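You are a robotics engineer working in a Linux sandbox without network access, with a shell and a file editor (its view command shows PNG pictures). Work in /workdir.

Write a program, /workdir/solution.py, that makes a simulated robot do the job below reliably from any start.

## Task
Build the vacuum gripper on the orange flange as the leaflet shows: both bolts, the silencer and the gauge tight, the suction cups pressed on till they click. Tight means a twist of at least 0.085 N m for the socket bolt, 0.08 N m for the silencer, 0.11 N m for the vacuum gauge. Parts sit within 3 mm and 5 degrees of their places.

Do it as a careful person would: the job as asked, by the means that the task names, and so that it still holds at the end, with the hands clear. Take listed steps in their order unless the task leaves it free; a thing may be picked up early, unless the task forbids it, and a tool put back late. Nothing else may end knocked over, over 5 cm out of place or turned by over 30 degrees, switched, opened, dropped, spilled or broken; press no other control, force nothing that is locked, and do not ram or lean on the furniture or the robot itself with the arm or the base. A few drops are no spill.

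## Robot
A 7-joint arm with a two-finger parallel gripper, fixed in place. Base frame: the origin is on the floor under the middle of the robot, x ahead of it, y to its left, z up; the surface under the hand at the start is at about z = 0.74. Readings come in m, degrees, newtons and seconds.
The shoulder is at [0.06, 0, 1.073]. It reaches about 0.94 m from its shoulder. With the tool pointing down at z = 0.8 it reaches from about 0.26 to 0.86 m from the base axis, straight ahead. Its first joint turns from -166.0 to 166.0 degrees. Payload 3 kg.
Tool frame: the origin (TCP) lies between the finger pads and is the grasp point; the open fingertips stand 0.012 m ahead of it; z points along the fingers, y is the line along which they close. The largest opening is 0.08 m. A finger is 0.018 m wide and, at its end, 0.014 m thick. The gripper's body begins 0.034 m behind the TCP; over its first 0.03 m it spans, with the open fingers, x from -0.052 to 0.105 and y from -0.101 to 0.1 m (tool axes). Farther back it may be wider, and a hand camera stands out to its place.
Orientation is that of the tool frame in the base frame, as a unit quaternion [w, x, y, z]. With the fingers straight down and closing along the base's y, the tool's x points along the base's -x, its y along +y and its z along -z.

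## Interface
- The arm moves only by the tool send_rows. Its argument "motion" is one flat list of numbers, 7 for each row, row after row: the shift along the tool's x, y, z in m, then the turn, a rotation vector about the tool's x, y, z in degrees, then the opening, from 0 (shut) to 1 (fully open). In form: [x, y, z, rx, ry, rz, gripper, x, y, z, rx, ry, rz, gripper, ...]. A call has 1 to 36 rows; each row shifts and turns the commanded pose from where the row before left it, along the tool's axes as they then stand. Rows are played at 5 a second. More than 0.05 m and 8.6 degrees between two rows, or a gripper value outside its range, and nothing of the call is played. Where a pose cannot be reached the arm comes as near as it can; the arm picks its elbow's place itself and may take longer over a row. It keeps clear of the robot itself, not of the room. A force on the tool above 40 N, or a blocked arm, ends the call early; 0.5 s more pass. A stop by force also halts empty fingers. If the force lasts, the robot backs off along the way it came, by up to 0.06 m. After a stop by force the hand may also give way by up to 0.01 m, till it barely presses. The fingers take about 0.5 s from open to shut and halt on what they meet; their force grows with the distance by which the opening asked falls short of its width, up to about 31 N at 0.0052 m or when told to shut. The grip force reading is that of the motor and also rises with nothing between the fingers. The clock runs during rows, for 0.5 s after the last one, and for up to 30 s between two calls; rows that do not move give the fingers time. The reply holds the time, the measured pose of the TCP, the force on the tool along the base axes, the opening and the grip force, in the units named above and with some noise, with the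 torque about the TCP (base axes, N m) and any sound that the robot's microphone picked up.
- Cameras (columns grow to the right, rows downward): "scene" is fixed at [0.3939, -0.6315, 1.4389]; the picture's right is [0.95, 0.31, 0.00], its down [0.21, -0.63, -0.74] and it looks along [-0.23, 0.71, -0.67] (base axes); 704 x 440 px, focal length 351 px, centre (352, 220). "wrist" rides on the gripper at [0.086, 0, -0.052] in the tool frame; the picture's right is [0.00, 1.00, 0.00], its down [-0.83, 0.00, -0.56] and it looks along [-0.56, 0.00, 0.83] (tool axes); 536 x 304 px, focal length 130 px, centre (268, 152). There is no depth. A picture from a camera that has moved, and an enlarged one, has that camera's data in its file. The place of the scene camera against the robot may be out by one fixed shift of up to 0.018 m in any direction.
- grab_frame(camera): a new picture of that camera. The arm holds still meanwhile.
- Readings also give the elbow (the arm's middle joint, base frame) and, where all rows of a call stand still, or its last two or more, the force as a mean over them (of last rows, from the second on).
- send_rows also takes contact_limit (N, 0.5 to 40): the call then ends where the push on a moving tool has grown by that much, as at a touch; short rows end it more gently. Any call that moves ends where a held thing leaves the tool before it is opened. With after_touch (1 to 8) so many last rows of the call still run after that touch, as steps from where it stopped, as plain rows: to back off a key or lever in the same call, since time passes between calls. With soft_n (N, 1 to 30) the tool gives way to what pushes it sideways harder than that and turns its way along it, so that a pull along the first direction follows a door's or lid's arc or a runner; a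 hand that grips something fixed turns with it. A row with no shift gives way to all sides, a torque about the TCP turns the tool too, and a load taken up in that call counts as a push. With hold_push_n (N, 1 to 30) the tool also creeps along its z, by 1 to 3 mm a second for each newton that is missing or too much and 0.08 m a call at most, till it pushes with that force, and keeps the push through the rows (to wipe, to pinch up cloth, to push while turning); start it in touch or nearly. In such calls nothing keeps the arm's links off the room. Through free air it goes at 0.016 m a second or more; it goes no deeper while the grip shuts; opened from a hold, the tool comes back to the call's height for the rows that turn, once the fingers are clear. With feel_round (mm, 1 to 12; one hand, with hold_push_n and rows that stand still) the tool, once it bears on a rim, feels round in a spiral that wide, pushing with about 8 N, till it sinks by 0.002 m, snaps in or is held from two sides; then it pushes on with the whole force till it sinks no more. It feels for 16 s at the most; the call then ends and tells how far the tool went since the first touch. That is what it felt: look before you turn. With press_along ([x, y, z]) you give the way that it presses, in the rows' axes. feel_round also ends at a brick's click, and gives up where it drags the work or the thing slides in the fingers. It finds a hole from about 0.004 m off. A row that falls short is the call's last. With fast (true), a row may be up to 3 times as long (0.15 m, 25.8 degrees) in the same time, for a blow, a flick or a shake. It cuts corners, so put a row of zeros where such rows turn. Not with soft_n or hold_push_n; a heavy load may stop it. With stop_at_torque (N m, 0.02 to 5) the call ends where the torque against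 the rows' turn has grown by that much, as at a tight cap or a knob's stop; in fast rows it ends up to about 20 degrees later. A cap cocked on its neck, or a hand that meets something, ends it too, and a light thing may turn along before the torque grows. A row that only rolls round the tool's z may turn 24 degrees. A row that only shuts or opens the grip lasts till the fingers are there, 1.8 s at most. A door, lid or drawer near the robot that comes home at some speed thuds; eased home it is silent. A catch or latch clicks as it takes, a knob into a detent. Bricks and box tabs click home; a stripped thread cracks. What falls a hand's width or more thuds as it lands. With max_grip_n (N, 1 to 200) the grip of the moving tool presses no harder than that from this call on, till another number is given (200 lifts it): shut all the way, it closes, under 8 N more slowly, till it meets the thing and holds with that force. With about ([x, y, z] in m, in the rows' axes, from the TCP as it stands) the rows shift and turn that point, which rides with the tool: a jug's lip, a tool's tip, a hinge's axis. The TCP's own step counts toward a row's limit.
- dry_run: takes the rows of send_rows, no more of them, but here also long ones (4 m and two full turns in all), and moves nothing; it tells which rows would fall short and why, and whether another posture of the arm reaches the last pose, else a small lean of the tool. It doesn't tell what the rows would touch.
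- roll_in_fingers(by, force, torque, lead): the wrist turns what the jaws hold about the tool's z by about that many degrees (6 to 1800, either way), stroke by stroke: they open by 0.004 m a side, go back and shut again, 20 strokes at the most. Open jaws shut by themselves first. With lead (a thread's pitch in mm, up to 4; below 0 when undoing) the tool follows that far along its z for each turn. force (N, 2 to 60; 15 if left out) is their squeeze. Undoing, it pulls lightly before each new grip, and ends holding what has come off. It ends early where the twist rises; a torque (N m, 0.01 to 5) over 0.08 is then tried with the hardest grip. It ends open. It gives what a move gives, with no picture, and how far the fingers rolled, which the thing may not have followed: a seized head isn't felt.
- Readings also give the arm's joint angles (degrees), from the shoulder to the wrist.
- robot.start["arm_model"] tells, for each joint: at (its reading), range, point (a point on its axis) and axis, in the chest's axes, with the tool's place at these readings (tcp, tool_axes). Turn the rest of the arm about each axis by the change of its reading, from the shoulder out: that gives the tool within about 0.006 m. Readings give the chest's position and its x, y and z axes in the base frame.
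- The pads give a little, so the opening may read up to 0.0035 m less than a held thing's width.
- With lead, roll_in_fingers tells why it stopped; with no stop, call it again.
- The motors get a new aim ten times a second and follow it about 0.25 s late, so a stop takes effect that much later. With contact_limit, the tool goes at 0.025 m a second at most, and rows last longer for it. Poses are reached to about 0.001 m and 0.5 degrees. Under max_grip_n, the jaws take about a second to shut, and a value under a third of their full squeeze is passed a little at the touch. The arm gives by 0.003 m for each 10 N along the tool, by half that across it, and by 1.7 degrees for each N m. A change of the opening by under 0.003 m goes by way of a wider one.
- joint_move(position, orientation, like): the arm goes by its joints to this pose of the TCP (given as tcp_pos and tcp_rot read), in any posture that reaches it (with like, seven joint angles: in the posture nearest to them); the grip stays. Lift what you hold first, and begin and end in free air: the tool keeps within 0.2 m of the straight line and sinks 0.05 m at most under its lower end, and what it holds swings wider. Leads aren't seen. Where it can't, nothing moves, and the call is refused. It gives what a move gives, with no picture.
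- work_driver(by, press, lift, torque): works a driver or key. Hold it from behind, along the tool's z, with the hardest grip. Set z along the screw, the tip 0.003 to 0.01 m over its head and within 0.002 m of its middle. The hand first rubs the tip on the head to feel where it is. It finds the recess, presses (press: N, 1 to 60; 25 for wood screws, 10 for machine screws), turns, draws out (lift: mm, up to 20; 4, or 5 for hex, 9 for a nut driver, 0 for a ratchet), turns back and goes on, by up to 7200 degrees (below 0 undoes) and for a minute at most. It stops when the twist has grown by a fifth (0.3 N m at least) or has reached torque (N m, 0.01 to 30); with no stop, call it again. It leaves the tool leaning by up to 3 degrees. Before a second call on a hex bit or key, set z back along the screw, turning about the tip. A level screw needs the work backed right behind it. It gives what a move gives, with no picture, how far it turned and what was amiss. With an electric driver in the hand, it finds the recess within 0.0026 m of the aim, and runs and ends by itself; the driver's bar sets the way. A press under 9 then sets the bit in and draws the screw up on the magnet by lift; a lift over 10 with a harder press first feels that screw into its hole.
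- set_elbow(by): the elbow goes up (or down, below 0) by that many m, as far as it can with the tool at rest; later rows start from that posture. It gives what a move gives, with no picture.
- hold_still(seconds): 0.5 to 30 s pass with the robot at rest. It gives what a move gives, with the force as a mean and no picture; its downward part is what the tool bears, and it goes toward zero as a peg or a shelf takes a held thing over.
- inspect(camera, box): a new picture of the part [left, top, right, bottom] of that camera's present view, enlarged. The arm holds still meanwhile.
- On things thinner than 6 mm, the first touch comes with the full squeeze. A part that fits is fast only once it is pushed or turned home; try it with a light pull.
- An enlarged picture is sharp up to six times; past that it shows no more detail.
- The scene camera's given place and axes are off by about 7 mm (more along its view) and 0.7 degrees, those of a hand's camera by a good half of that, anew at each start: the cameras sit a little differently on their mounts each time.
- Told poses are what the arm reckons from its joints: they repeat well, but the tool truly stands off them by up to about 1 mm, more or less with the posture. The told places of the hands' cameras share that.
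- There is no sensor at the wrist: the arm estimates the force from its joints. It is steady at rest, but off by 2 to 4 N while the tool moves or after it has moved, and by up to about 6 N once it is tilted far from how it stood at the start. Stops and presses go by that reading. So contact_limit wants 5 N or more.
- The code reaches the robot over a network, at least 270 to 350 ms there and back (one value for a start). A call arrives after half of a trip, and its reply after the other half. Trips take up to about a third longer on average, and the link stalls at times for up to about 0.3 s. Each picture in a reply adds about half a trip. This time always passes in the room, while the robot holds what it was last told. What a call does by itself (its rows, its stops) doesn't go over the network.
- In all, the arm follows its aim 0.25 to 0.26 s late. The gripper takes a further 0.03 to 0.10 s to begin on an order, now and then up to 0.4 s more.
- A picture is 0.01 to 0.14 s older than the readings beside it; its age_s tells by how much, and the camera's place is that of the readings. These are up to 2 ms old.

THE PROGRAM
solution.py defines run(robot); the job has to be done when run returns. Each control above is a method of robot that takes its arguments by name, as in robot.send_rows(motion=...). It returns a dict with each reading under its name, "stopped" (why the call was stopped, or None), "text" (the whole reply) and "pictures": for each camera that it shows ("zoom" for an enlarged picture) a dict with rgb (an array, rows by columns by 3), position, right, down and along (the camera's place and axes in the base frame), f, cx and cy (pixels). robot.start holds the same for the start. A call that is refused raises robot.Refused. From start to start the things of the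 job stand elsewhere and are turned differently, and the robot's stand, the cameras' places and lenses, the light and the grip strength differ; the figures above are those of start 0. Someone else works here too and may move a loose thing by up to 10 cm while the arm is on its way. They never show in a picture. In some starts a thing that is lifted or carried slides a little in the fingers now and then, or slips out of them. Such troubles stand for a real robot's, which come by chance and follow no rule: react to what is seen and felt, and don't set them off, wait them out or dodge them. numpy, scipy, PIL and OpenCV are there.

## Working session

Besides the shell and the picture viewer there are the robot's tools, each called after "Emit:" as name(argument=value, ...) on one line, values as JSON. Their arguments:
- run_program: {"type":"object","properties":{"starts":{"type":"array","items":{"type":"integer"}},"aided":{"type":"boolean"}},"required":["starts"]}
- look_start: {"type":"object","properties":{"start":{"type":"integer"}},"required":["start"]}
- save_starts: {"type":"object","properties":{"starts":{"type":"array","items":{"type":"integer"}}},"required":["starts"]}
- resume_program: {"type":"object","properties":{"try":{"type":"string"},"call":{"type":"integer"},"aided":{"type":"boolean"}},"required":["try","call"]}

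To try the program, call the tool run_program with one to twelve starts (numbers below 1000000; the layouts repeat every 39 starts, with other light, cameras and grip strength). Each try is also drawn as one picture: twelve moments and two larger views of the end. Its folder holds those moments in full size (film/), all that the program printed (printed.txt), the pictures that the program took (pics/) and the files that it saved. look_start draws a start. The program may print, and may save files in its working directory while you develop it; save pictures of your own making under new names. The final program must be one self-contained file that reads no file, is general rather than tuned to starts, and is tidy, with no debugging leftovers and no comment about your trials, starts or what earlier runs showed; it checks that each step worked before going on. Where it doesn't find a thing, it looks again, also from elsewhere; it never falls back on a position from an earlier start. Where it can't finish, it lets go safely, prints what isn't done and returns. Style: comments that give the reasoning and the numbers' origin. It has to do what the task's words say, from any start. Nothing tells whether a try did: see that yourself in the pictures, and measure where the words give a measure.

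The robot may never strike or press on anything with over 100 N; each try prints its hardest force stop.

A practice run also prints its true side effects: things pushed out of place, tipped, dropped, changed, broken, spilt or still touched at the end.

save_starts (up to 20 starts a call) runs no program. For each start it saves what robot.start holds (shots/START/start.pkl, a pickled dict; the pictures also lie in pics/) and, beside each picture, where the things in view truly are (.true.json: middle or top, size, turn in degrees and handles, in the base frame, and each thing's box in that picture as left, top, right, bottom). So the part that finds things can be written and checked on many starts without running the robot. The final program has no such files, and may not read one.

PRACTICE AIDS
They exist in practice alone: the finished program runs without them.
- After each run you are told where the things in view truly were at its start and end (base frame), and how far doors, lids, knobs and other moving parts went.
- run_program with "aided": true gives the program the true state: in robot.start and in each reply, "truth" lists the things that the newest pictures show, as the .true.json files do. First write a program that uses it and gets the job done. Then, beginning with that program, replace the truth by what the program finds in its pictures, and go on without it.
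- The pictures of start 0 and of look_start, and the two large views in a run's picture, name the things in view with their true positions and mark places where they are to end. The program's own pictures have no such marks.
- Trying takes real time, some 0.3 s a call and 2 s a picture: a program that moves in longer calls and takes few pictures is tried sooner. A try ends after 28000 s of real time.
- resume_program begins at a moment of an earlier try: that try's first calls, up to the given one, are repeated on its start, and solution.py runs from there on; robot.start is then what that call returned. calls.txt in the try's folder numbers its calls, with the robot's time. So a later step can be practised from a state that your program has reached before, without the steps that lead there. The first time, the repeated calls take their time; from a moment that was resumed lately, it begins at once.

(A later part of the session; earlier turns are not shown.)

```bash
cd /workdir; cat src/30_camera.py src/40_shapes.py
```

```text
# ---------------------------------------------------------------- pictures

class View:
    """One picture with its camera. The camera's axes are right, down and along."""

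    def __init__(self, picture, correction=np.eye(4)):
        self.rgb = picture["rgb"]
        self.focal = picture["f"]
        self.centre = np.array([picture["cx"], picture["cy"]]) - 0.5  # pixel 0 spans 0 to 1
        self.told = shift(*(1000 * picture["position"]))
        axes = np.stack([picture["right"], picture["down"], picture["along"]], 1)
        self.told[:3, :3] = Rotation.from_matrix(axes).as_matrix()
        self.pose = self.told @ correction
        self.smooth = cv2.GaussianBlur(self.rgb.astype(np.float32), (0, 0), 0.7)
        self.last_gradient = None, None

    def gradient(self, blur):
        """The gradient after so many pixels of blur; its angle is doubled, so that light and dark may be either way round."""
        if self.last_gradient[0] != blur:
            image = cv2.GaussianBlur(self.smooth, (0, 0), max(0.3, blur))
            dx, dy = (cv2.Sobel(image, cv2.CV_32F, *order) * (1 + blur) / 8 for order in ((1, 0), (0, 1)))
            self.last_gradient = blur, np.dstack([(dx * dx - dy * dy).sum(2), 2 * (dx * dy).sum(2)])
        return self.last_gradient[1]

    def project(self, points, camera=None):
        camera = self.pose if camera is None else camera
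        local = (points - camera[:3, 3]) @ camera[:3, :3]
        return self.centre + self.focal * local[..., :2] / np.maximum(local[..., 2:], 1e-3)

    def shows(self, pixels, border=2):
        height, width = self.rgb.shape[:2]
        return ((pixels >= border) & (pixels <= [width - 1 - border, height - 1 - border])).all(-1)

    def sample(self, image, pixels):
        """Values of an image of this view's size at a two-dimensional array of pixels."""
        return cv2.remap(image, pixels.astype(np.float32), None, cv2.INTER_LINEAR, borderMode=cv2.BORDER_REPLICATE)


class HandCamera:
    """The wrist camera. `mount` is its told place on the hand; `correction` takes that to the true one."""

    def __init__(self, arm):
        self.arm, self.correction = arm, np.eye(4)
        picture = arm.robot.start["pictures"]["wrist"]
        self.focal, self.centre = picture["f"], np.array([picture["cx"], picture["cy"]])
        self.size = np.array(picture["rgb"].shape[1::-1], float)
        self.mount = self.first_mount = invert(arm.pose) @ View(picture).told
        self.misses = {}

    def note(self, picture):
        """The hand's pose reads some 0.2 mm out, anew in each posture, so the mount is a median over all pictures."""
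        view = View(picture, self.correction)
        miss = invert(self.arm.pose @ self.first_mount) @ view.told
        self.misses[self.arm.reply["t"]] = [*miss[:3, 3], *rotation_of(miss)]
        self.mount = self.first_mount @ nudge(np.median(list(self.misses.values()), 0))
        return view

    def pixels(self, points, tool):
        local = place(invert(tool @ self.mount @ self.correction), points)
        return self.centre + self.focal * local[..., :2] / np.maximum(local[..., 2:], 1e-3)

    def whole(self):
        return self.note(self.arm.robot.grab_frame(camera="wrist")["pictures"]["wrist"])

    def part(self, low, high):
        """An enlarged part of the picture; past six times there is no more detail."""
        size = self.size * np.clip(((high - low) / self.size).max(), 1 / 6, 1)
        low = np.clip((low + high - size) / 2, 0, self.size - size)
        box = [int(round(value)) for value in (*low, *(low + size))]
        return self.note(self.arm.robot.inspect(camera="wrist", box=box)["pictures"]["zoom"])

    def mosaic(self):
        """The picture down to the fingers, put together from four parts enlarged 8/3 times."""
        tiles = [[self.arm.robot.inspect(camera="wrist", box=[left, top, left + 201, top + 114])["pictures"]["zoom"]
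                  for left in (67, 268)] for top in (0, 114)]
        rgb = np.vstack([np.hstack([tile["rgb"] for tile in row]) for row in tiles])
        return self.note({**tiles[0][0], "rgb": rgb})

    def close_up(self, points):
        pixels = np.clip(self.pixels(points, self.arm.pose), 0, self.size)
        return self.part(pixels.min(0), pixels.max(0))

    def tool_at(self, view):
        """Where the hand stood for a picture."""
        return view.told @ invert(self.mount)


# ---------------------------------------------------------------- shapes of the things

class Shape:
    """A thing as turned bodies and slabs, with the edges that show in pictures.

    turned: (x, y, [(radius, z), ...]) with z rising; their outlines are edges too.
    slabs:  (low corner, high corner); with a `rounding`, their outlines are edges too.
    rings:  (x, y, z, radius) circles, and lines: (from, to), that show as edges.
    """

    def __init__(self, turned=(), slabs=(), rings=(), lines=(), outlined=True, rounding=0.0):
        self.cones = [(x, y, *a, *b) for x, y, profile in turned for a, b in zip(profile, profile[1:]) if b[1] > a[1]]
        self.slabs = [np.array(slab, float) for slab in slabs]
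        self.rings, self.lines, self.outlined, self.rounding = list(rings), list(lines), outlined, rounding
        self.length = max([cone[5] for cone in self.cones] + [high[2] for _, high in self.slabs])

    def edges(self, eye):
        """Points on the edges, and the edges' directions there, as seen from `eye`."""
        points, along = [], []
        for x, y, z, radius in self.rings:
            angle = np.linspace(0, 2 * np.pi, int(np.clip(5 * radius, 20, 72)), endpoint=False)
            cos, sin = np.cos(angle), np.sin(angle)
            points.append(np.c_[x + radius * cos, y + radius * sin, z + 0 * cos])
            along.append(np.c_[-sin, cos, 0 * cos])
        lines = list(self.lines)
        for x, y, r0, z0, r1, z1 in self.cones if self.outlined else ():
            # A line of sight grazes a cone where the cone's radius at eye level is its tangent's foot.
            grazing = (r0 + (r1 - r0) * (eye[2] - z0) / (z1 - z0)) / max(np.hypot(eye[0] - x, eye[1] - y), 1e-6)
            if z1 - z0 > 2.5 and abs(grazing) < 1:
                for angle in np.arctan2(eye[1] - y, eye[0] - x) + np.arccos(grazing) * np.array([1, -1]):
                    cos, sin = np.cos(angle), np.sin(angle)
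                    lines.append(((x + r0 * cos, y + r0 * sin, z0), (x + r1 * cos, y + r1 * sin, z1)))
        for slab in self.slabs if self.rounding else ():
            # Each rounded edge is a rod along an edge of the slab's core.
            corners = dots(*(slab + [[self.rounding], [-self.rounding]]).T)
            for start, end in itertools.combinations(corners, 2):
                if (start != end).sum() == 1:
                    out = np.cross(end - start, eye - start)
                    out *= self.rounding / np.linalg.norm(out)
                    lines += [(start + out, end + out), (start - out, end - out)]
        for start, end in np.array(lines, float):
            length = np.linalg.norm(end - start)
            count = int(np.clip(length / 1.5, 2, 30))
            points.append(start + np.outer((np.arange(count) + 0.5) / count, end - start))
            along.append(np.tile((end - start) / length, (count, 1)))
        return np.concatenate(points), np.concatenate(along)

    def contains(self, points, grown=-0.15):
        inside = np.zeros(points.shape[:-1], bool)
        height = points[..., 2]
        for x, y, r0, z0, r1, z1 in self.cones:
            level = (height > z0 - grown) & (height < z1 + grown)
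            near = points[level]
            radius = np.interp(near[:, 2], (z0, z1), (r0, r1)) + grown
            inside[level] |= (near[:, 0] - x) ** 2 + (near[:, 1] - y) ** 2 < radius ** 2
        for low, high in self.slabs:
            beyond = np.maximum(low - points, points - high) + self.rounding
            if self.rounding:
                inside |= np.linalg.norm(np.maximum(beyond, 0), axis=-1) < self.rounding + grown
            else:
                inside |= (beyond < grown).all(-1)
        return inside

    def pieces(self, step):
        """For each of its convex pieces, points all over the surface."""
        for x, y, r0, z0, r1, z1 in self.cones:
            levels = [(np.interp(z, (z0, z1), (r0, r1)), z) for z in span(z0, z1, step)]
            levels += [(r, z) for edge, z in ((r0, z0), (r1, z1)) for r in span(0, edge, step)[:-1]]
            yield np.concatenate([hoop(radius, z, x, y, step) for radius, z in levels])
        for low, high in self.slabs:
            block = grid(*(span(a, b, step) for a, b in zip(low, high))).reshape(-1, 3)
            yield block[((block == low) | (block == high)).any(1)]

    def skin(self, step=4.0):
        return np.concatenate(list(self.pieces(step)))


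def hoop(radius, z, x=0.0, y=0.0, step=6.0):
    angle = np.linspace(0, 2 * np.pi, max(int(2 * np.pi * radius / step), 6 if radius else 1), endpoint=False)
    return np.c_[x + radius * np.cos(angle), y + radius * np.sin(angle), z + 0 * angle]


def dots(xs, ys, zs):
    return grid(xs, ys, zs).reshape(-1, 3).astype(float)


def rod(radius, low, high, x=0.0, y=0.0):
    return x, y, [(radius, low), (radius, high)]


def border(half_x, half_y, z, corner):
    """The four straight edges of a rectangle with rounded corners."""
    return [edge for side in (1, -1) for edge in (
        ((corner - half_x, side * half_y, z), (half_x - corner, side * half_y, z)),
        ((side * half_x, corner - half_y, z), (side * half_x, half_y - corner, z)))]


# All sizes were measured in close-up pictures. Bolts and dowels lie on a circle of 19 mm;
# the thick dowel is on the +y side, and so disc and plate go on in one way only.
BOLT_PLACES = ((19.0, 0.0), (-19.0, 0.0))
STEM_PLACES = tuple(itertools.product((70.0, -70.0), (28.0, -28.0)))
PORT_PLACE = (45.0, 0.0)
FLANGE_TOP = BENCH + 50.0

# The flange's frame lies in its top face.
FLANGE = Shape(
    turned=[rod(32, -42, -19), rod(29, -19, 0), rod(8, 0, 4), rod(4, 0, 24, y=19), rod(2.5, 0, 24, y=-19)],
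    slabs=[((-55, -45, -50), (55, 45, -42))],
    rings=[(0, 0, 0, 28.9)] + [(x, y, 0, 3.1) for x, y in BOLT_PLACES]
    + [(x, y, -40.7, 4.9) for x in (45, -45) for y in (35, -35)],
    outlined=False)
FLANGE_FACE = Shape(turned=[rod(32, -42, -19), rod(29, -19, 0)], rings=[(0, 0, 0, 29), (0, 0, -19, 32), (0, 0, -42, 32)])
DOWELS = Shape(turned=[rod(4, 0, 23, y=19), rod(2.5, 0, 23, y=-19)], rings=[(0, 19, 23, 4), (0, -19, 23, 2.5)])

DISC = Shape(
    turned=[rod(28.4, 0, 14)],
    rings=[(0, 0, 14, 28.4), (0, 0, 0, 28.4), (0, 0, 14, 8.5), (0, 19, 14, 4.4), (0, -19, 14, 2.9)]
    + [(x, y, 14, 3.45) for x, y in BOLT_PLACES])
PLATE = Shape(
    turned=[rod(10, 7, 26.5), rod(7.45, 7, 37.6, *PORT_PLACE), rod(6, 7, 22, x=-45)]
    + [(x, y, [(5, 7), (5, 39.6), (3.3, 39.6), (3.3, 46.5)]) for x, y in STEM_PLACES],
    slabs=[((-84, -41, 0), (84, 41, 7))],
    rings=[(0, 19, 7, 4.3), (0, -19, 7, 2.75), (0, 0, 26.1, 6.2), (*PORT_PLACE, 37.1, 4.6), (*PORT_PLACE, 37.6, 7.45)]
    + [(x, y, 7, 3.35) for x, y in BOLT_PLACES] + [(x, y, 46.2, 3.3) for x, y in STEM_PLACES],
    lines=border(84, 41, 7, 12))
BOLT = Shape(turned=[(0, 0, [(1.8, 0), (3, 1.8), (3, 26.2), (4.85, 26.2), (4.85, 31.9)])],
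             rings=[(0, 0, 31.9, 4.85), (0, 0, 26.2, 4.85), (0, 0, 1.8, 3)])
CARTRIDGE = Shape(turned=[(0, 0, [(5, 0), (5.9, 1), (6, 34.7), (4.5, 36.2)])],
                  rings=[(0, 0, 36.2, 2.2), (0, 0, 34.7, 6), (0, 0, 1, 5.9)])
SILENCER = Shape(turned=[(0, 0, [(13.05, 0), (13.05, 25.9), (11.8, 27.1)])], rings=[(0, 0, 25.9, 13.05), (0, 0, 0.3, 13.05)])
GAUGE = Shape(turned=[(0, 0, [(4.5, 0), (4.5, 15.4), (14.8, 15.4), (14.8, 25.6), (13.5, 27.2)])],
              rings=[(0, 0, 27.2, 12.6), (0, 0, 25.6, 14.8), (0, 0, 15.4, 14.8), (0, 0, 0.4, 4.5)])
CUP = Shape(turned=[(0, 0, [(7.2, 0), (7.5, 1.2), (7.5, 10.8), (13, 14), (13, 15.5), (8.5, 19.8), (15, 25), (15, 26)])],
            rings=[(0, 0, 26, 15), (0, 0, 25, 15), (0, 0, 14, 13), (0, 0, 0.3, 7.2)])

KEY = Shape(turned=[rod(2.8, 0, 78)], slabs=[((-28, -9, 78), (28, 9, 96))], rings=[(0, 0, 0.3, 2.7)], rounding=4.5)
SHAFT = Shape(turned=[rod(2.8, 0, 78)], rings=KEY.rings)
HANDLE, HANDLE_LEVEL = Shape(slabs=[((-28, -9, -9), (28, 9, 9))], rounding=4.5), 87
KEY_SEAT = shift(50, 0, 5) @ turn(z=90)  # the key stands in the drilled block with its handle across it
BLOCK = Shape(slabs=[((-68, -24, 0), (68, 24, 22))], lines=border(68, 24, 22, 3),
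              rings=[(x, 0, 22, radius) for x, radius in ((50, 3.3), (12, 6.3), (-20, 3.2), (-50, 3.2))])
BOARD = Shape(turned=[rod(3, 8, 15, x) for x in (-69, -23, 23, 69)], slabs=[((-95, -22, 0), (95, 22, 8))],
              lines=border(95, 22, 8, 3), outlined=False)
STAND = Shape(turned=[rod(19, 0, 10)], rings=[(0, 0, 10, 19), (0, 0, 10, 4.4)])
LEAFLET = Shape(slabs=[((-215, 0, 0), (215, 3, 318))])  # its frame leans back with it


def finger_slabs(opening):
    """The fingers in the tool's frame: a 14 mm tip, and a shank that bends outward by 12 mm."""
    slabs = []
    for side in (1, -1):
        for half_x, inner, outer, z0, z1 in ((9, 0, 14, -7, 12), (10, 3, 20, -15, -7), (10.5, 8, 26, -34, -15)):
            y0, y1 = sorted((side * (opening / 2 + inner), side * (opening / 2 + outer)))
            slabs.append(((-half_x, y0, z0), (half_x, y1, z1)))
    return slabs


# The rest of the hand, from side views: body, the box on its back, camera, the camera's stalk, wrist.
HAND_SLABS = [((-21, -101, -60), (21, 101, -34)), ((-28, -103, -135), (28, 103, -60)),
              ((-54, -19, -85), (-28, 19, -47)), ((74, -19, -88), (102, 19, -51)), ((74, -19, -90), (112, 19, -62)),
              ((28, -8, -104), (74, 8, -68)), ((-45, -45, -200), (45, 45, -112))]


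def hand_shape(opening):
    return Shape(slabs=finger_slabs(opening) + HAND_SLABS[:1])
```

```bash
cd /workdir; cat src/50_fit.py src/60_find.py
```

```text
# ---------------------------------------------------------------- fitting shapes to pictures

RAY_STEPS = np.r_[np.arange(1, 10, 1.0), np.arange(10, 110, 2.0)]
HAND_STEPS = np.arange(60, 125, 4.0)  # the hand stands this far from its camera


def in_sight(points, eye, bodies):
    """Which points none of the (shape, pose) bodies hides from `eye`."""
    rays = eye - points
    lengths = np.linalg.norm(rays, axis=1, keepdims=True)
    steps = np.c_[np.minimum(RAY_STEPS, lengths), np.maximum(lengths - HAND_STEPS, 1)]
    path = points[:, None] + (rays / lengths)[:, None] * steps[..., None]
    hidden = np.zeros(len(points), bool)
    for shape, pose in bodies:
        hidden |= shape.contains(place(invert(pose), path)).any(1)
    return ~hidden


class Outline:
    """The edges of a shape that one picture should show, and where it does show them."""

    def __init__(self, shape, pose, view, others=()):
        self.view = view
        eye = view.pose[:3, 3]
        points, along = shape.edges(place(invert(pose), eye))
        world = place(pose, points)
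        keep = in_sight(world, eye, [(shape, pose), *others, *getattr(view, "screens", ())])
        keep &= view.shows(view.project(world))
        self.points, self.along = points[keep], along[keep]
        self.scale = view.focal / np.linalg.norm(pose[:3, 3] - eye)  # pixels per mm

    def drawn(self, pose):
        """Pixels of the edge points and the edges' normals there."""
        pixels = self.view.project(place(pose, self.points))
        tangent = self.view.project(place(pose, self.points + 0.1 * self.along)) - pixels
        tangent /= np.linalg.norm(tangent, axis=1, keepdims=True) + 1e-9
        return pixels, tangent[:, ::-1] * [-1, 1]

    def scores(self, poses, blur):
        """For each pose, how well edges of the right direction lie under the outline (0 to 1)."""
        if not len(self.points):
            return np.zeros(len(poses))
        field, poses = self.view.gradient(round(blur * self.scale, 1)), np.array(poses)
        world = self.points @ poses[:, :3, :3].transpose(0, 2, 1) + poses[:, None, :3, 3]
        pixels = self.view.project(world)
        tx, ty = np.moveaxis(self.view.project(world + 0.1 * self.along @ poses[:, :3, :3].transpose(0, 2, 1)) - pixels, -1, 0)
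        seen = self.view.sample(field, pixels)
        across = (seen[..., 0] * (ty * ty - tx * tx) - seen[..., 1] * 2 * tx * ty) / (tx * tx + ty * ty + 1e-12)
        strength = np.sqrt(np.maximum(across, 0)) * self.view.shows(pixels)
        return (strength / (strength + 8)).mean(1)

    def match(self, pose, reach):
        """Look across each edge, up to `reach` mm, for the strongest step in colour."""
        pixels, self.normals = self.drawn(pose)
        if not len(pixels):
            self.found, self.weights = pixels, np.zeros(0)
            return
        reach = max(2.0, reach * self.scale)
        offsets = np.arange(-reach - 1, reach + 1.01, 0.5)
        across = pixels[:, None] + self.normals[:, None] * offsets[:, None]
        sideways = self.normals[:, None, ::-1] * [1, -1]
        profile = sum(self.view.sample(self.view.smooth, across + side * sideways) for side in (-1, 0, 1)) / 3
        slope = np.linalg.norm(profile[:, 2:] - profile[:, :-2], axis=2)
        before, middle, after, offsets = slope[:, :-2], slope[:, 1:-1], slope[:, 2:], offsets[2:-2]
        merit = middle * (middle >= before) * (middle > after) * np.exp(-(offsets / reach) ** 2)
        best = np.arange(len(pixels)), merit.argmax(1)
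        bend = np.minimum(before[best] - 2 * middle[best] + after[best], -1e-6)
        offset = offsets[best[1]] + 0.25 * (before[best] - after[best]) / bend
        self.found = pixels + self.normals * offset[:, None]
        # Steps under 4 grey levels a pixel are grain; from 25 on they count in full.
        self.weights = np.minimum(1, middle[best] / 25) * (middle[best] > 4) * (merit[best] > 0)

    def misses(self, pose, camera=None):
        return ((self.view.project(place(pose, self.points), camera) - self.found) * self.normals).sum(1)

    def borne_out(self, pose):
        """Which edge points have a picture edge within 0.3 mm (or a pixel)."""
        return (self.weights > 0) & (np.abs(self.misses(pose)) < max(1.0, 0.3 * self.scale))


def solve_robustly(misses, weights, spread, start, slack):
    """Gauss-Newton with Cauchy weights; `spread` is how far each value is expected from zero."""
    values, free = start.copy(), np.flatnonzero(spread)
    for _ in range(4):
        now = misses(values)
        effect = np.stack([(misses(values + 0.01 * np.eye(len(values))[i]) - now) / 0.01 for i in free], 1)
        # Neighbouring edge points err alike, so each counts as if it were 2 pixels uncertain.
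        weight = weights / (1 + (now / slack) ** 2) / 2.0 ** 2
        prior = np.diag(1 / spread[free] ** 2)
        values[free] -= np.linalg.solve(effect.T * weight @ effect + prior,
                                        effect.T * weight @ now + prior @ values[free])
    return values


class Fit:
    """A shape's pose fitted to pictures. `support` is the share of its edges that they bear out."""

    def __init__(self, shape, pose, views, spread, others=(), reaches=(1.5, 0.8, 0.5, 0.4), about=np.eye(4)):
        spread, values = np.array(spread, float), np.zeros(6)
        pivot, back = pose @ about, invert(about)
        for round_, reach in enumerate(reaches):
            if round_ in (0, 2):
                self.outlines = [Outline(shape, pose, view, others) for view in views]
            for outline in self.outlines:
                outline.match(pose, reach)
            values = solve_robustly(
                lambda six: np.concatenate([outline.misses(pivot @ nudge(six) @ back) for outline in self.outlines]),
                np.concatenate([outline.weights for outline in self.outlines]), spread, values, max(0.6, 1.5 * reach))
            pose = pivot @ nudge(values) @ back
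        good = [outline.borne_out(pose) for outline in self.outlines]
        self.pose, self.change = pose, values
        self.support = sum(map(np.sum, good)) / max(sum(map(len, good)), 20)
        # A picture in which nearly all of it is hidden speaks neither for nor against.
        self.last_support = (good[-1].sum() + 5) / (len(good[-1]) + 10)


def best_of(shape, poses, views, others=(), blur=0.4):
    """The pose, of many that are alike, under which the pictures show the most of a shape."""
    middle = poses[len(poses) // 2]
    scores = sum(Outline(shape, middle, view, others).scores(poses, blur) for view in views)
    return poses[int(np.argmax(scores))]


def shifted(pose, reach, step):
    """A pose moved about on the bench."""
    return [shift(x, y) @ pose for x in span(-reach, reach, step) for y in span(-reach, reach, step)]


def spun(pose, reach, step):
    return [pose @ turn(z=angle) for angle in span(-reach, reach, step)]


def search(shape, pose, views, reach, others=()):
    """Slide a shape over the bench, coarsely and then finely, to where it shows best."""
    step = max(0.7, reach / 20)
    pose = best_of(shape, shifted(pose, reach, step), views, others, blur=step / 2)
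    return best_of(shape, shifted(pose, 1.5 * step, step / 2), views, others, blur=step / 4)


def hunt(shape, pose, views, spread, about=np.eye(4), others=()):
    """Search in six ways at once: a cloud of poses is drawn ever more tightly round its best ones."""
    dice, outlines = np.random.default_rng(0), [Outline(shape, pose, view, others) for view in views]
    pivot, back, best = pose @ about, invert(about), np.zeros((1, 6))
    for width, blur in ((1.0, 1.2), (0.4, 0.8), (0.2, 0.5), (0.1, 0.3)):
        cloud = best[dice.integers(len(best), size=2000)] + dice.normal(size=(2000, 6)) * spread * width
        poses = [pivot @ nudge(six) @ back for six in cloud]
        best = cloud[np.argsort(-sum(outline.scores(poses, blur) for outline in outlines))[:30]]
    return pivot @ nudge(best[0]) @ back


def pattern(marks, pose, view, others):
    """How much fine pattern a picture shows at these points on a round part's side; NaN if they hardly show."""
    eye = place(invert(pose), view.pose[:3, 3])
    points = place(pose, marks[marks[:, :2] @ eye[:2] > 0.75 * np.hypot(*marks[0, :2]) * np.hypot(*eye[:2])])
    shown = in_sight(points, view.pose[:3, 3], [*others, *view.screens])
    if shown.mean() < 0.4 or np.hypot(*eye[:2]) < 0.3 * np.linalg.norm(eye):
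        return np.nan
    light, scale = np.log(view.smooth.sum(2) + 20), view.focal / np.linalg.norm(eye)
    fine = cv2.GaussianBlur(light, (0, 0), 0.12 * scale) - cv2.GaussianBlur(light, (0, 0), 0.5 * scale)
    return np.abs(view.sample(fine, view.project(points[shown])[None])).mean()


def calibrate(views, flange):
    """The hand camera's correction and the flange's pose, from pictures of the flange all round.

    Turning the wrist over a fixed thing shows where the camera sits against the hand's axis.
    Its height cannot be told from the flange's, so the flange is held at its known height.
    """
    outlines = []
    for view in views:
        guesses = [search(FLANGE, raised(flange, by), [view], 24) for by in (-7, 0, 7)]
        fit = max((Fit(FLANGE, guess, [view], (5, 5, 5, 1, 1, 3), reaches=(2.5, 1.5, 0.8, 0.5)) for guess in guesses),
                  key=lambda fit: fit.support)
        if fit.support > 0.6:
            outlines += fit.outlines
    if len(outlines) < len(views) - 1:
        raise Trouble("the flange does not show well enough to calibrate the hand camera")

    def misses(values):
        return np.concatenate([outline.misses(flange @ nudge(values[6:]), outline.view.told @ nudge(values[:6]))
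                               for outline in outlines])

    values = np.zeros(12)
    weights = np.concatenate([outline.weights for outline in outlines])
    for slack in (30, 3, 0.8):
        values = solve_robustly(misses, weights, np.array([5, 5, 5, 1, 1, 1, 20, 20, 0, 0, 0, 5.0]), values, slack)
    return nudge(values[:6]), flange @ nudge(values[6:])


# ---------------------------------------------------------------- finding the things

SEEN, CLOTH, RED, GREEN, BLUE, YELLOW, BRASS, WOOD, WHITE, GREY, DARK, BLACK = (1 << bit for bit in range(12))
ANY_PAINT = (1 << 12) - 1


def spot_flange(view):
    """How well, and about where, a picture shows something orange with blue bench all round it."""
    ground = grid(span(-400, 1000, 4), span(-1000, 1000, 4), [BENCH + 22])[:, :, 0]
    pixels = view.project(ground)
    _, red, blue = np.moveaxis(view.sample(tints(view), pixels), -1, 0)
    orange = view.shows(pixels) & (red > 0.5) & (red < 1.3) & (blue < -0.15)
    bench = view.shows(pixels) & (blue - red > 0.08) & (blue > -0.02)
    radius = np.linalg.norm(grid(span(-120, 120, 4), span(-120, 120, 4)), axis=-1)

    def share(mask, within):
        return cv2.filter2D(mask.astype(np.float32), -1, (within / within.sum()).astype(np.float32))

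    score = np.minimum(share(orange, radius < 42), 0.15) * share(bench, (radius > 70) & (radius < 115)) ** 3
    score = ndimage.gaussian_filter(score, 3)
    return score.max(), ground[np.unravel_index(score.argmax(), score.shape)]


def tints(view):
    """Logarithms of brightness, of red against green and of blue against green."""
    red, green, blue = np.moveaxis(np.log(view.smooth + 8), -1, 0)
    return np.dstack([green, red - green, blue - green])


def sort_paints(view, cloth):
    """Mark each pixel with its paints. They are told against the bench's blue, which cancels the light.

    The bounds lie about midway between the values that the paints take in pictures.
    """
    tint = tints(view)
    bare = np.abs(tint[..., 1:] - cloth[1:]).max(-1) < 0.08
    light, red, blue = np.moveaxis(tint - (np.median(tint[bare], 0) if bare.mean() > 0.02 else cloth), -1, 0)
    neutral = (np.abs(red - 0.15) < 0.1) & (np.abs(blue + 0.13) < 0.12)
    dull = (np.abs(red) < 0.35) & (np.abs(blue) < 0.25)
    warm = (red > 0.22) & (red < 0.6)
    view.paints = (SEEN + CLOTH * ((np.abs(red + 0.02) < 0.09) & (np.abs(blue - 0.03) < 0.1) & (light > -0.75))
                   + RED * (red > 0.9) + GREEN * ((red < -0.4) & (blue < 0.0)) + BLUE * ((red < -0.15) & (blue > 0.28))
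                   + YELLOW * (warm & (blue < -1.0)) + BRASS * (warm & (blue < -0.55))
                   + WOOD * (warm & (blue < -0.28) & (blue > -0.75))
                   + WHITE * (neutral & (light > 0.15)) + GREY * (neutral & (light > -0.7))
                   + DARK * (dull & (light < -0.35)) + BLACK * (dull & (light < -0.7))).astype(np.uint16)


def paints_at(view, points):
    """The paints that a picture shows at these points; 0 where it tells nothing."""
    pixels = view.project(points)
    shown = view.shows(pixels, 0)
    column, row = np.moveaxis(np.rint(pixels * shown[..., None]).astype(int), -1, 0)
    return view.paints[row, column] * shown


def wipe(view, shape, pose, paints=ANY_PAINT):
    """Take the pixels that a known thing explains out of the search for others."""
    cover = np.zeros(view.paints.shape, np.uint8)
    for piece in shape.pieces(6.0):
        points = place(pose, piece)
        points = points[(points - view.pose[:3, 3]) @ view.pose[:3, 2] > 5]
        if len(points):
            cv2.fillConvexPoly(cover, cv2.convexHull(np.rint(view.project(points)).astype(np.int32)), 1)
    cover = cv2.dilate(cover, np.ones((5, 5), np.uint8)) > 0
    view.paints[cover & (view.paints & paints > 0)] = 0


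class Kind:
    """A kind of thing.

    patches: (paint, points) that tell it in pictures; the first is the one that is looked for.
    paints:  all that it shows.
    tilts:   the angles of its axis from upright at which it can rest on the bench.
    spin:    after how many degrees about its axis it looks the same again; 0 if it is round.
    marks:   points on rings or ribs near its bottom, where its outline does not tell the ends apart.
    """

    def __init__(self, name, shape, patches, paints, tilts=(0,), spin=0, marks=None):
        self.name, self.shape, self.patches, self.paints = name, shape, patches, paints
        self.spin, self.marks = spin, marks
        self.skin = shape.skin(4.0 if shape.length < 100 else 10.0)
        self.middle = np.array([0, 0, shape.length / 2])
        self.rests = []
        for tilt in tilts:
            rest = turn(x=-tilt) @ shift(*-self.middle)
            self.rests.append(raised(rest, -place(rest, self.skin)[:, 2].min()))

    def likeness(self, poses, views):
        """For each pose, how far the pictures show the patches in their paints (0 to 1)."""
        poses, product = np.array(poses), 1.0
        for paint, points in self.patches:
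            world = points @ poses[:, :3, :3].transpose(0, 2, 1) + poses[:, None, :3, 3]
            seen = np.concatenate([paints_at(view, world) for view in views], 1)
            # A patch that is hidden in nearly all pictures counts as half missing.
            doubt = 0.2 * len(points)
            product = product * ((seen & paint > 0).sum(1) + doubt / 2) / ((seen > 0).sum(1) + doubt)
        return product ** (1 / len(self.patches))


class Thing:
    def __init__(self, kind, pose, mounted=False):
        self.kind, self.pose, self.mounted = kind, pose, mounted
        self.perched = False  # loose, but caught on the way to its seat

    @property
    def middle(self):
        return place(self.pose, self.kind.middle)

    @property
    def skin(self):
        return place(self.pose, self.kind.skin)

    @property
    def body(self):
        return self.kind.shape, self.pose


def lies(pose):
    return 20 < tilt_of(pose) < 160


def hoops(*levels, step=6.0):
    return np.concatenate([hoop(radius, z, step=step) for radius, z in levels])


METAL = WHITE | GREY | BLACK
flange_kind = Kind("flange", FLANGE, [], METAL | WOOD | BRASS)
leaflet_kind = Kind("leaflet", LEAFLET, [(GREY, dots(span(-208, 208, 26), [0], (5, 12, 60))),
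                                         (CLOTH, np.r_[dots(span(-208, 208, 26), [-6], [-4]),
                                                       dots((-223, 223), [0], span(4, 40, 6))])], ANY_PAINT, [34], 360)
key_kind = Kind("hex key", KEY, [(YELLOW, dots(span(-25, 25, 7), (-6, 6), (81, 93)))], YELLOW | BRASS | METAL, (0, 90), 180)
block_kind = Kind("drilled block", BLOCK, [(WOOD, dots(span(-64, 64, 16), (-20, -10, 10, 20), (3, 21)))],
                  WOOD | BRASS | BLACK, spin=180)
board_kind = Kind("peg board", BOARD, [(WOOD, dots(span(-91, 91, 13), (-18, -8, 8, 18), [8]))], WOOD | METAL, spin=180)
stand_kind = Kind("gauge stand", STAND, [(WOOD, hoops((9, 10), (17, 10))), (CLOTH, hoops((30, 5)))], WOOD | BRASS | BLACK)
plate_kind = Kind("gripper plate", PLATE,
                  [(GREY, dots(span(-78, 78, 13), (-37, -14, 14, 37), [7])), (BRASS, hoop(5, 20, *PORT_PLACE, 3)),
                   (BRASS, np.concatenate([dots([x], [y], span(12, 42, 6)) for x, y in STEM_PLACES]))],
                  METAL | BRASS | WOOD | BLUE, spin=360)
disc_kind = Kind("adapter disc", DISC, [(RED, hoops((12.5, 14), (26, 14), (26, 2)))], RED | BLACK)
cup_kind = Kind("suction cup", CUP, [(GREEN, hoops((5, 2), (5, 7), (11, 15.6), (8, 22), (13.5, 25)))], GREEN | BLACK, (0, 180, 79, 67))
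# A dial that stands on edge is in shade and looks grey; where it faces away, the brass stub shows instead.
gauge_kind = Kind("vacuum gauge", GAUGE, [(METAL | DARK, hoops((5, 27), (10, 27), (13, 17), (13, 22))),
                                          (DARK, hoops((14.2, 18), (14.2, 25))),
                                          (GREY | BRASS, hoops((6, 27), (10.5, 27), (3, 2), (3, 6), (3, 10)))],
                  METAL | BRASS | WOOD, (0, 180, 90, 55))
silencer_kind = Kind("silencer", SILENCER, [(GREY, hoops((5, 27), (11, 26), (11.5, 14), (11.5, 2)))], METAL, (0, 180, 90),
                     marks=hoops(*[(13.05, z) for z in span(5, 9.5, 1)], step=0.5))
cartridge_kind = Kind("ejector cartridge", CARTRIDGE, [(BLUE, hoops(*[(4, z) for z in span(2, 34, 5)]))], BLUE | BLACK, (0, 180, 90),
                      marks=hoops(*[(6, ring + z) for ring in (5, 15) for z in span(-1, 1, 0.25)], step=1))
bolt_kind = Kind("socket bolt", BOLT, [(BLACK, hoops(*[(1.2, z) for z in span(2, 24, 4)], (3.2, 27), (3.2, 31)))], BLACK, (0, 180, 86))

# Large things come first, since they explain pixels that look like the small ones.
INVENTORY = ((block_kind, 1), (board_kind, 1), (plate_kind, 1), (disc_kind, 1), (stand_kind, 1), (cup_kind, 4),
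             (gauge_kind, 1), (silencer_kind, 1), (cartridge_kind, 1), (bolt_kind, 2))


def floor_at(points, things):
    """The height of what would bear a part at these places: the bench, or a flat thing on it."""
    floor = np.full(points.shape[:-1], BENCH)
    for thing in things:
        local = place(invert(thing.pose), points)[..., :2]
        for low, high in thing.kind.shape.slabs if thing.kind not in (key_kind, leaflet_kind) else ():
            over = ((local > low[:2]) & (local < high[:2])).all(-1)
            floor[over] = np.maximum(floor[over], thing.pose[2, 3] + high[2])
    return floor


def sweep(kind, rest, spot, views, reach, spin=360):
    """The likest pose of a thing that rests near `spot`, and its likeness."""
    size = np.ptp(place(rest, kind.skin)[:, :2], axis=0).max() / 2
    turning = kind.spin or 0 < tilt_of(rest) < 179
    swing = spin / 2 if turning else 0
    while True:
        step = reach / 4
        twist = np.degrees(step / size)
        offsets = dots(span(-reach, reach, step), span(-reach, reach, step), [0])
        poses = np.array([spot @ turn(z=angle) for angle in (span(-swing, swing, twist) if swing else [0])])
        poses = np.repeat(poses[None], len(offsets), 0)
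        poses[..., :3, 3] += offsets[:, None]
        poses = poses.reshape(-1, 4, 4)
        scores = kind.likeness(poses @ rest, views)
        # Of poses that score alike, the middle one is the best guess.
        best = poses[scores >= scores.max() - 0.005]
        spot = best[np.linalg.norm(best[:, :3, 3] - best[:, :3, 3].mean(0), axis=1).argmin()]
        if step < 1.2:
            return spot @ rest, scores.max()
        reach, swing = 1.4 * step, 1.4 * twist * bool(swing)


def settle(kind, pose, views, things, reaches=(2.5, 1.5, 1.0, 0.7)):
    """Fit a resting thing by its edges: it may shift and turn on the bench, but hardly rise."""
    level = invert(pose) @ shift(*place(pose, kind.middle))
    turning = kind.spin or 1 < tilt_of(pose) < 179
    near = [thing.body for thing in things if np.linalg.norm(thing.middle - pose[:3, 3]) < 200]
    return Fit(kind.shape, pose, views, (4, 4, 1.5, 0, 0, 5 * bool(turning)), near, reaches, level)


class Search:
    """Finds things on the bench in a set of painted views, round those that are known."""

    STEP = 3.0

    def __init__(self, views, bench, known):
        self.views, self.things = views, []
        # The bench is 1.3 m wide and 0.7 m deep, with the flange near its middle.
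        self.ground = place(bench, grid(span(-600, 700, self.STEP), span(-400, 450, self.STEP), [-50])[:, :, 0])
        cloth = sum(paints_at(view, self.ground) & CLOTH > 0 for view in views) > 0
        patches, _ = ndimage.label(ndimage.binary_opening(cloth, iterations=3))
        largest = np.argwhere(patches == np.bincount(patches.ravel())[1:].argmax() + 1)
        area = cv2.fillConvexPoly(np.zeros(cloth.shape, np.uint8), cv2.convexHull(largest[:, ::-1].astype(np.int32)), 1)
        self.area = ndimage.binary_erosion(area, iterations=3)
        self.yellow = self.thickest_yellow()
        for thing in known:
            self.add(thing)

    def thickest_yellow(self):
        """Points that fill the thickest thing that is yellow from all sides, which is the key's handle."""
        space = self.ground[::2, ::2, None] + UP * span(3, 183, 6)[:, None]
        seen = np.array([paints_at(view, space) for view in self.views])
        yellow = ((seen & YELLOW > 0).sum(0) > 0.7 * (seen > 0).sum(0) + 0.4) & self.area[::2, ::2, None]
        thickness = ndimage.gaussian_filter(yellow.astype(float), 1.3)
        core = space[np.unravel_index(thickness.argmax(), yellow.shape)]
        return space[yellow & (thickness > 0.55 * thickness.max()) & (np.linalg.norm(space - core, axis=-1) < 45)]

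    def add(self, thing):
        self.things.append(thing)
        for view in self.views:
            wipe(view, *thing.body, thing.kind.paints)

    def spots(self, kind, count):
        """Places where all views agree on the kind's paint."""
        paint, points = kind.patches[0]
        floor = self.ground.copy()
        floor[..., 2] = floor_at(floor, self.things)
        votes = 0
        for rest in kind.rests:
            seen = np.array([paints_at(view, floor + UP * place(rest, points)[:, 2].mean()) for view in self.views])
            votes = np.maximum(votes, ((seen & paint > 0).sum(0) / ((seen > 0).sum(0) + 0.5)) ** 2)
        size = np.linalg.norm(points[:, :2], axis=1).mean() / self.STEP
        votes = ndimage.gaussian_filter(votes * self.area, max(0.7, 0.7 * size))
        peaks = (votes == ndimage.maximum_filter(votes, int(size) + 5)) & (votes > 0.15 * votes.max())
        return floor[peaks][np.argsort(-votes[peaks])[:count]]

    def find(self, kind, count):
        """Add up to `count` things of a kind. Returns how many were found."""
        guesses, found = [], 0
        for spot in self.spots(kind, count + 3):
            reach = 40 if kind.spin else 12
            for rest in kind.rests:
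                pose, likeness = sweep(kind, rest, shift(*spot), self.views, reach)
                if likeness > 0.45:
                    if kind is block_kind:
                        pose = search(kind.shape, pose, self.views, 10)
                    fit = settle(kind, pose, self.views, self.things)
                    # Where two ways of standing look alike, upright is the likelier.
                    merit = likeness * (0.3 + fit.support) * (1.0 if tilt_of(rest) < 1 else 0.9)
                    # From so far off, the height of what it rests on is known better than the pictures tell it.
                    guesses.append((merit, Thing(kind, raised(fit.pose, pose[2, 3] - fit.pose[2, 3]))))
        for merit, thing in sorted(guesses, key=lambda guess: -guess[0]):
            if found < count and merit > 0.55 and kind.likeness([thing.pose], self.views)[0] > 0.45 and all(
                    np.linalg.norm(thing.middle - other.middle) > 10 for other in self.things):
                thing.merit = merit
                self.add(thing)
                found += 1
        return found

    def find_key(self, block, held):
        """Settle which end of the block is the key's, and add the key unless it is held. False if it is missing."""
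        ways = block.pose, block.pose @ turn(z=180)
        poses = [pose for way in ways for pose in spun(way @ KEY_SEAT, 90, 2)]
        scores = key_kind.likeness(poses, self.views)
        if scores.max() > 0.4 and not held:
            block.pose = ways[2 * scores.argmax() // len(poses)]
            # The hole's play lets it lean by up to 6 degrees.
            self.add(Thing(key_kind, hunt(KEY, poses[scores.argmax()], self.views, (0.5, 0.5, 0, 4, 4, 15), others=[block.body])))
            return True
        block.pose = max(ways, key=lambda way: settle(block_kind, way, self.views, [], (0.7, 0.7)).support)
        return held or self.find_fallen_key()

    def find_fallen_key(self):
        """A fallen key may lie on anything, so its handle is fitted first and its shaft sought all round that."""
        if len(self.yellow) < 20:
            return False
        middle, views = self.yellow.mean(0), self.views
        near = [thing.body for thing in self.things if np.linalg.norm(thing.middle - middle) < 200]
        along = np.linalg.svd(self.yellow - middle)[2][0]
        handle = shift(*middle) @ turn(z=azimuth(along)) @ turn(y=-np.degrees(np.arcsin(along[2])))
        handle = hunt(HANDLE, handle, views, (4, 3, 3, 30, 10, 10), others=near)

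        def evidence(pose):
            # A hidden shaft must not pass for a seen one, so edge points are counted up; bare ground scores 0.15.
            outlines = [Outline(SHAFT, pose, view, near + [(HANDLE, handle)]) for view in views]
            return sum((outline.scores([pose], 0.8)[0] - 0.15) * len(outline.points) for outline in outlines)

        poses = [handle @ turn(x=angle) @ turn(y=skew) @ shift(z=-HANDLE_LEVEL)
                 for angle in range(0, 360, 3) for skew in (-2, 0, 2)]
        pose = max((pose for pose in poses if pose[2, 3] > BENCH - 6), key=evidence)
        pose = hunt(KEY, pose, views, (1, 1, 1, 2, 2, 3), shift(z=HANDLE_LEVEL), near)
        fit = Fit(KEY, pose, views, (1, 1, 1, 1, 1, 1), near)
        if fit.support > 0.5:
            self.add(Thing(key_kind, fit.pose))
        return fit.support > 0.5
```

```bash
cd /workdir; cat src/70_cell.py
```

```text
# ---------------------------------------------------------------- knowing the bench and moving over it

class Cell:
    """The arm, its camera and what is known of the things on the bench."""

    def __init__(self, robot):
        self.arm = Arm(robot)
        self.camera = HandCamera(self.arm)
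        self.things = []
        self.flange = self.bench = self.cloth = self.search = None
        # The thing in the fingers, its pose in the tool's frame (now and at first), and how it was taken.
        self.held = self.grip = self.first_grip = self.grasp = self.lean = None

    def loose(self, kind):
        return [thing for thing in self.things if thing.kind is kind and not thing.mounted]

    def holds(self, kind):
        return self.held is not None and self.held.kind is kind

    def others(self, *but):
        return [thing for thing in self.things if thing is not self.held and thing not in but]

    def distance(self, thing):
        return np.linalg.norm((thing.middle - self.arm.shoulder)[:2])

    def obstacles(self, *but):
        return np.concatenate([np.zeros((0, 3))] + [thing.skin for thing in self.others(*but)])

    # -- clearance

    def room(self, tool, opening, points, load=False):
        """The least gap between `points` or the bench and a hand that comes in along its own axis."""
        slabs = np.array(finger_slabs(opening) + HAND_SLABS, float)
        if load:
            skin = place(self.grip, self.held.kind.skin)
            slabs = np.r_[slabs, [[skin.min(0), skin.max(0)]]]
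        lowest = (tool[2, 3] + (slabs * tool[2, :3]).min(1).sum(1)).min() - BENCH
        local = place(invert(tool), points)
        local = local[(np.abs(local[:, :2]) < 150).all(1) & (local[:, 2] < slabs[:, 1, 2].max() + 30)]
        slabs[:, 0, 2] = -1000
        outside = np.maximum(np.maximum(slabs[:, :1] - local, local - slabs[:, 1:]), 0)
        return min(np.sqrt((outside ** 2).sum(2).min(initial=900)), 3 * lowest)

    def reachable(self, tool, points):
        """Whether the arm gets there with its wrist, some 65 mm in radius, clear of everything."""
        posture = self.arm.posture(tool)
        if posture is None:
            return False
        wrist = posture[1][5]
        return wrist[2] > BENCH + 100 and np.linalg.norm(points - wrist, axis=1).min() > 90

    def can_set_down(self, tool, points, rise):
        """Whether the arm can come down to a pose from `rise` above it, and then draw back along the fingers."""
        return all(self.reachable(pose, points) for pose in (tool, raised(tool, rise), backed(tool, 55)))

    def within_reach(self, tool, radius):
        """The same pose, drawn in to at most `radius` from the shoulder."""
        out = (tool[:3, 3] - self.arm.shoulder) * [1, 1, 0]
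        return shift(*(out * min(0.0, radius / np.linalg.norm(out) - 1))) @ tool

    def route(self, start, goal):
        """Stops on the way up, across and down to the goal, no higher than is needed to pass over everything."""
        arm, points = self.arm, self.obstacles()

        def room(tool):
            return self.room(tool, max(arm.width, arm.opening), points, self.held is not None)

        def clear(stops, least):
            return all(room(tool) > least for a, b in zip(stops, stops[1:])
                       for tool in arm.between(a, b, lambda far, angle: 1 + int(max(far / 10, angle / 5))))

        def climb(tool, height):
            # The hand crosses upright and short of full stretch, where it is free to turn.
            top = self.within_reach(hand_pose((*tool[:2, 3], height), yaw_of(tool)), 740)
            firsts = [raised(tool, np.clip(height - tool[2, 3], 0, rise)) for rise in (30, 0, 60, 100)]
            firsts += [backed(tool, 50)] * int(height - tool[2, 3] > 50)
            # An arm near full stretch cannot rise straight up, so it goes as little of that way as it may.
            for first in sorted(firsts, key=lambda first: 0 if arm.posture(first) else 1 + gap(tool, first)[0]):
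                if clear([tool, first, top], min(room(tool) - 1, 5)):
                    return [tool, first, top]
            return None

        for height in max(start[2, 3], goal[2, 3]) + np.arange(0, 300, 15):
            up, down = climb(start, height), climb(goal, height)
            if up and down and clear([up[-1], down[-1]], 14):
                stops = up + down[::-1]
                return [stop for before, stop in zip(stops, stops[1:]) if max(gap(before, stop)) > 0.01]
        raise Trouble("there is no clear way for the hand")

    def travel(self, goal):
        self.arm.go(*self.route(self.arm.aim, goal) or [goal], speed=200)

    def untwist(self):
        """Near its own shoulder the arm can wind up between its first and third joints; this unwinds it."""
        arm = self.arm
        if abs(arm.reply["joint angles"][2]) > 70:
            # In a move by its joints the hand may sink by 50 mm, and the leaflet stands 265 mm tall.
            arm.play(arm.line(raised(arm.aim, BENCH + 340 + 100 * bool(self.held) - arm.aim[2, 3]), 150))
            tool = self.within_reach(hand_pose(arm.aim[:3, 3], azimuth(arm.shoulder - arm.aim[:3, 3])), 650)
            x, y, z, w = Rotation.from_matrix(tool[:3, :3]).as_quat().tolist()
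            like = [azimuth(tool[:3, 3] - arm.shoulder), 20.0, 0.0, 90.0, 0.0, 70.0, 0.0]
            arm.leave_to("joint_move", position=(tool[:3, 3] / 1000).tolist(), orientation=[w, x, y, z], like=list(map(float, like)))

    # -- looking

    def paint(self, view):
        sort_paints(view, self.cloth)
        tool = self.camera.tool_at(view)
        wipe(view, Shape(slabs=finger_slabs(self.arm.width)), tool)
        if self.held:
            wipe(view, self.held.kind.shape, tool @ self.grip)
        return view

    def look_at(self, *bodies):
        """A close-up of (shape, pose) bodies or of points; it knows what the hand hides in it."""
        points = np.concatenate([place(body[1], body[0].skin(8)) if isinstance(body, tuple) else body for body in bodies])
        margin = dots((-6, 6), (-6, 6), (-6, 6))
        view = self.camera.close_up((points[:, None] + margin).reshape(-1, 3))
        view.tool = self.camera.tool_at(view)
        view.screens = [(hand_shape(self.arm.width), view.tool)]
        return view

    def all_in_place(self):
        """Whether the loose things near the hand are still there: none shows bare bench instead."""
        view = self.paint(self.camera.whole())
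        for thing in self.others():
            if not thing.mounted and np.linalg.norm((thing.middle - self.arm.pose[:3, 3])[:2]) < 200:
                seen = paints_at(view, place(thing.pose, thing.kind.patches[0][1]))
                if (seen & CLOTH > 0).mean() > 0.85:
                    return False
        return True

    def look_for_flange(self):
        """About where the flange is; if it does not show from here, the arm rises and swings round to look."""
        arm = self.arm
        lookout = self.within_reach(hand_pose((*arm.aim[:2, 3], BENCH + 330), yaw_of(arm.aim)), 550)
        for swing in (None, 0, 30, 60, 30, 0, -30, -60):
            if swing is not None:
                arm.go(shift(*arm.shoulder) @ turn(z=swing) @ shift(*-arm.shoulder) @ lookout)
            score, spot = spot_flange(self.camera.whole())
            if score > 0.02:  # the flange scores 0.03 to 0.13, other orange things under 0.01
                return np.array([*spot[:2], FLANGE_TOP])
        raise Trouble("the orange flange is not to be seen")

    def find_flange(self):
        """Find the flange, and calibrate the hand camera on it."""
        arm, camera = self.arm, self.camera
        spot = self.look_for_flange()
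        facing = azimuth(spot - arm.shoulder) + 180
        arm.go(self.within_reach(hand_pose(spot + 200 * UP, facing) @ shift(x=20), 740), speed=200)
        view = camera.close_up(spot + dots((-90, 90), (-90, 90), (-40, 0)))
        pose = search(FLANGE_FACE, shift(*spot), [view], 55)
        pose = best_of(FLANGE, spun(pose @ turn(z=facing + 90), 90, 1.5), [view], blur=0.8)
        pose = Fit(FLANGE, pose, [view], (3, 3, 5, 0, 0, 3)).pose
        pose = raised(pose, FLANGE_TOP - pose[2, 3])
        views = []
        for swing, back, up in ((90, 0, 95), (0, 0, 95), (0, 70, 110), (-90, 70, 95), (-90, 0, 95), (-180, 0, 95)):
            arm.go(self.within_reach(hand_pose(pose[:3, 3] + up * UP, facing - swing) @ shift(x=-back), 775), speed=200)
            views.append(camera.close_up(place(pose, dots((-55, 55), (-45, 45), (-42, 0)))))
        # The flange is screwed down square to the bench, so its pose serves as the bench's frame too.
        camera.correction, self.bench = calibrate(views, pose)
        for view in views:
            view.pose = view.told @ camera.correction
        pose = max((self.bench, self.bench @ turn(z=180)), key=lambda pose: Fit(
            DOWELS, pose, views, (0.1, 0.1, 1, 0, 0, 0.1), [(FLANGE_FACE, pose)], (0.6, 0.4)).support)
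        self.flange = Thing(flange_kind, pose, mounted=True)
        self.things = [self.flange]

    def survey(self, thorough=False):
        """Look over the bench from 280 mm up and find all that is not yet built in; from more places if a thing is missing."""
        known = [thing for thing in self.things if thing.mounted or thing.perched]
        wanted = [(kind, count - sum(thing.kind is kind for thing in known + [self.held] if thing))
                  for kind, count in INVENTORY]
        views = []
        for places in (((-170, -30), (40, -30), (250, -30), (0, 110)),
                       ((-230, 90), (-330, -130), (-60, -170), (190, -170), (400, -130), (260, 90))):
            for x, y in places:
                tool = hand_pose(place(self.bench, (x, y, 230)), azimuth(self.bench[:, 0]) - 90)
                tool = self.within_reach(tool, 740)
                if self.arm.posture(tool):
                    self.travel(tool)
                    views.append(self.camera.mosaic())
                    self.untwist()
            if self.cloth is None:
                pixels = views[1].project(place(self.bench, grid(span(-200, 300, 10), span(-200, 150, 10), [-50])[:, :, 0]))
                self.cloth = np.median(views[1].sample(tints(views[1]), pixels)[views[1].shows(pixels)], 0)
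            self.search = Search([self.paint(view) for view in views], self.bench, known)
            if not any(thing.kind is leaflet_kind for thing in known):
                pose, _ = sweep(leaflet_kind, turn(x=-34), self.bench @ shift(0, 220, -50), views, 100, 60)
                self.search.add(Thing(leaflet_kind, pose, mounted=True))
            missing = thorough
            for kind, count in wanted:
                if count and self.search.find(kind, count) < count:
                    missing = True
                elif kind is block_kind:
                    missing |= not self.search.find_key(self.search.things[-1], self.holds(key_kind))
            self.things = self.search.things + [self.held] * bool(self.held)
            if not missing:
                break
```

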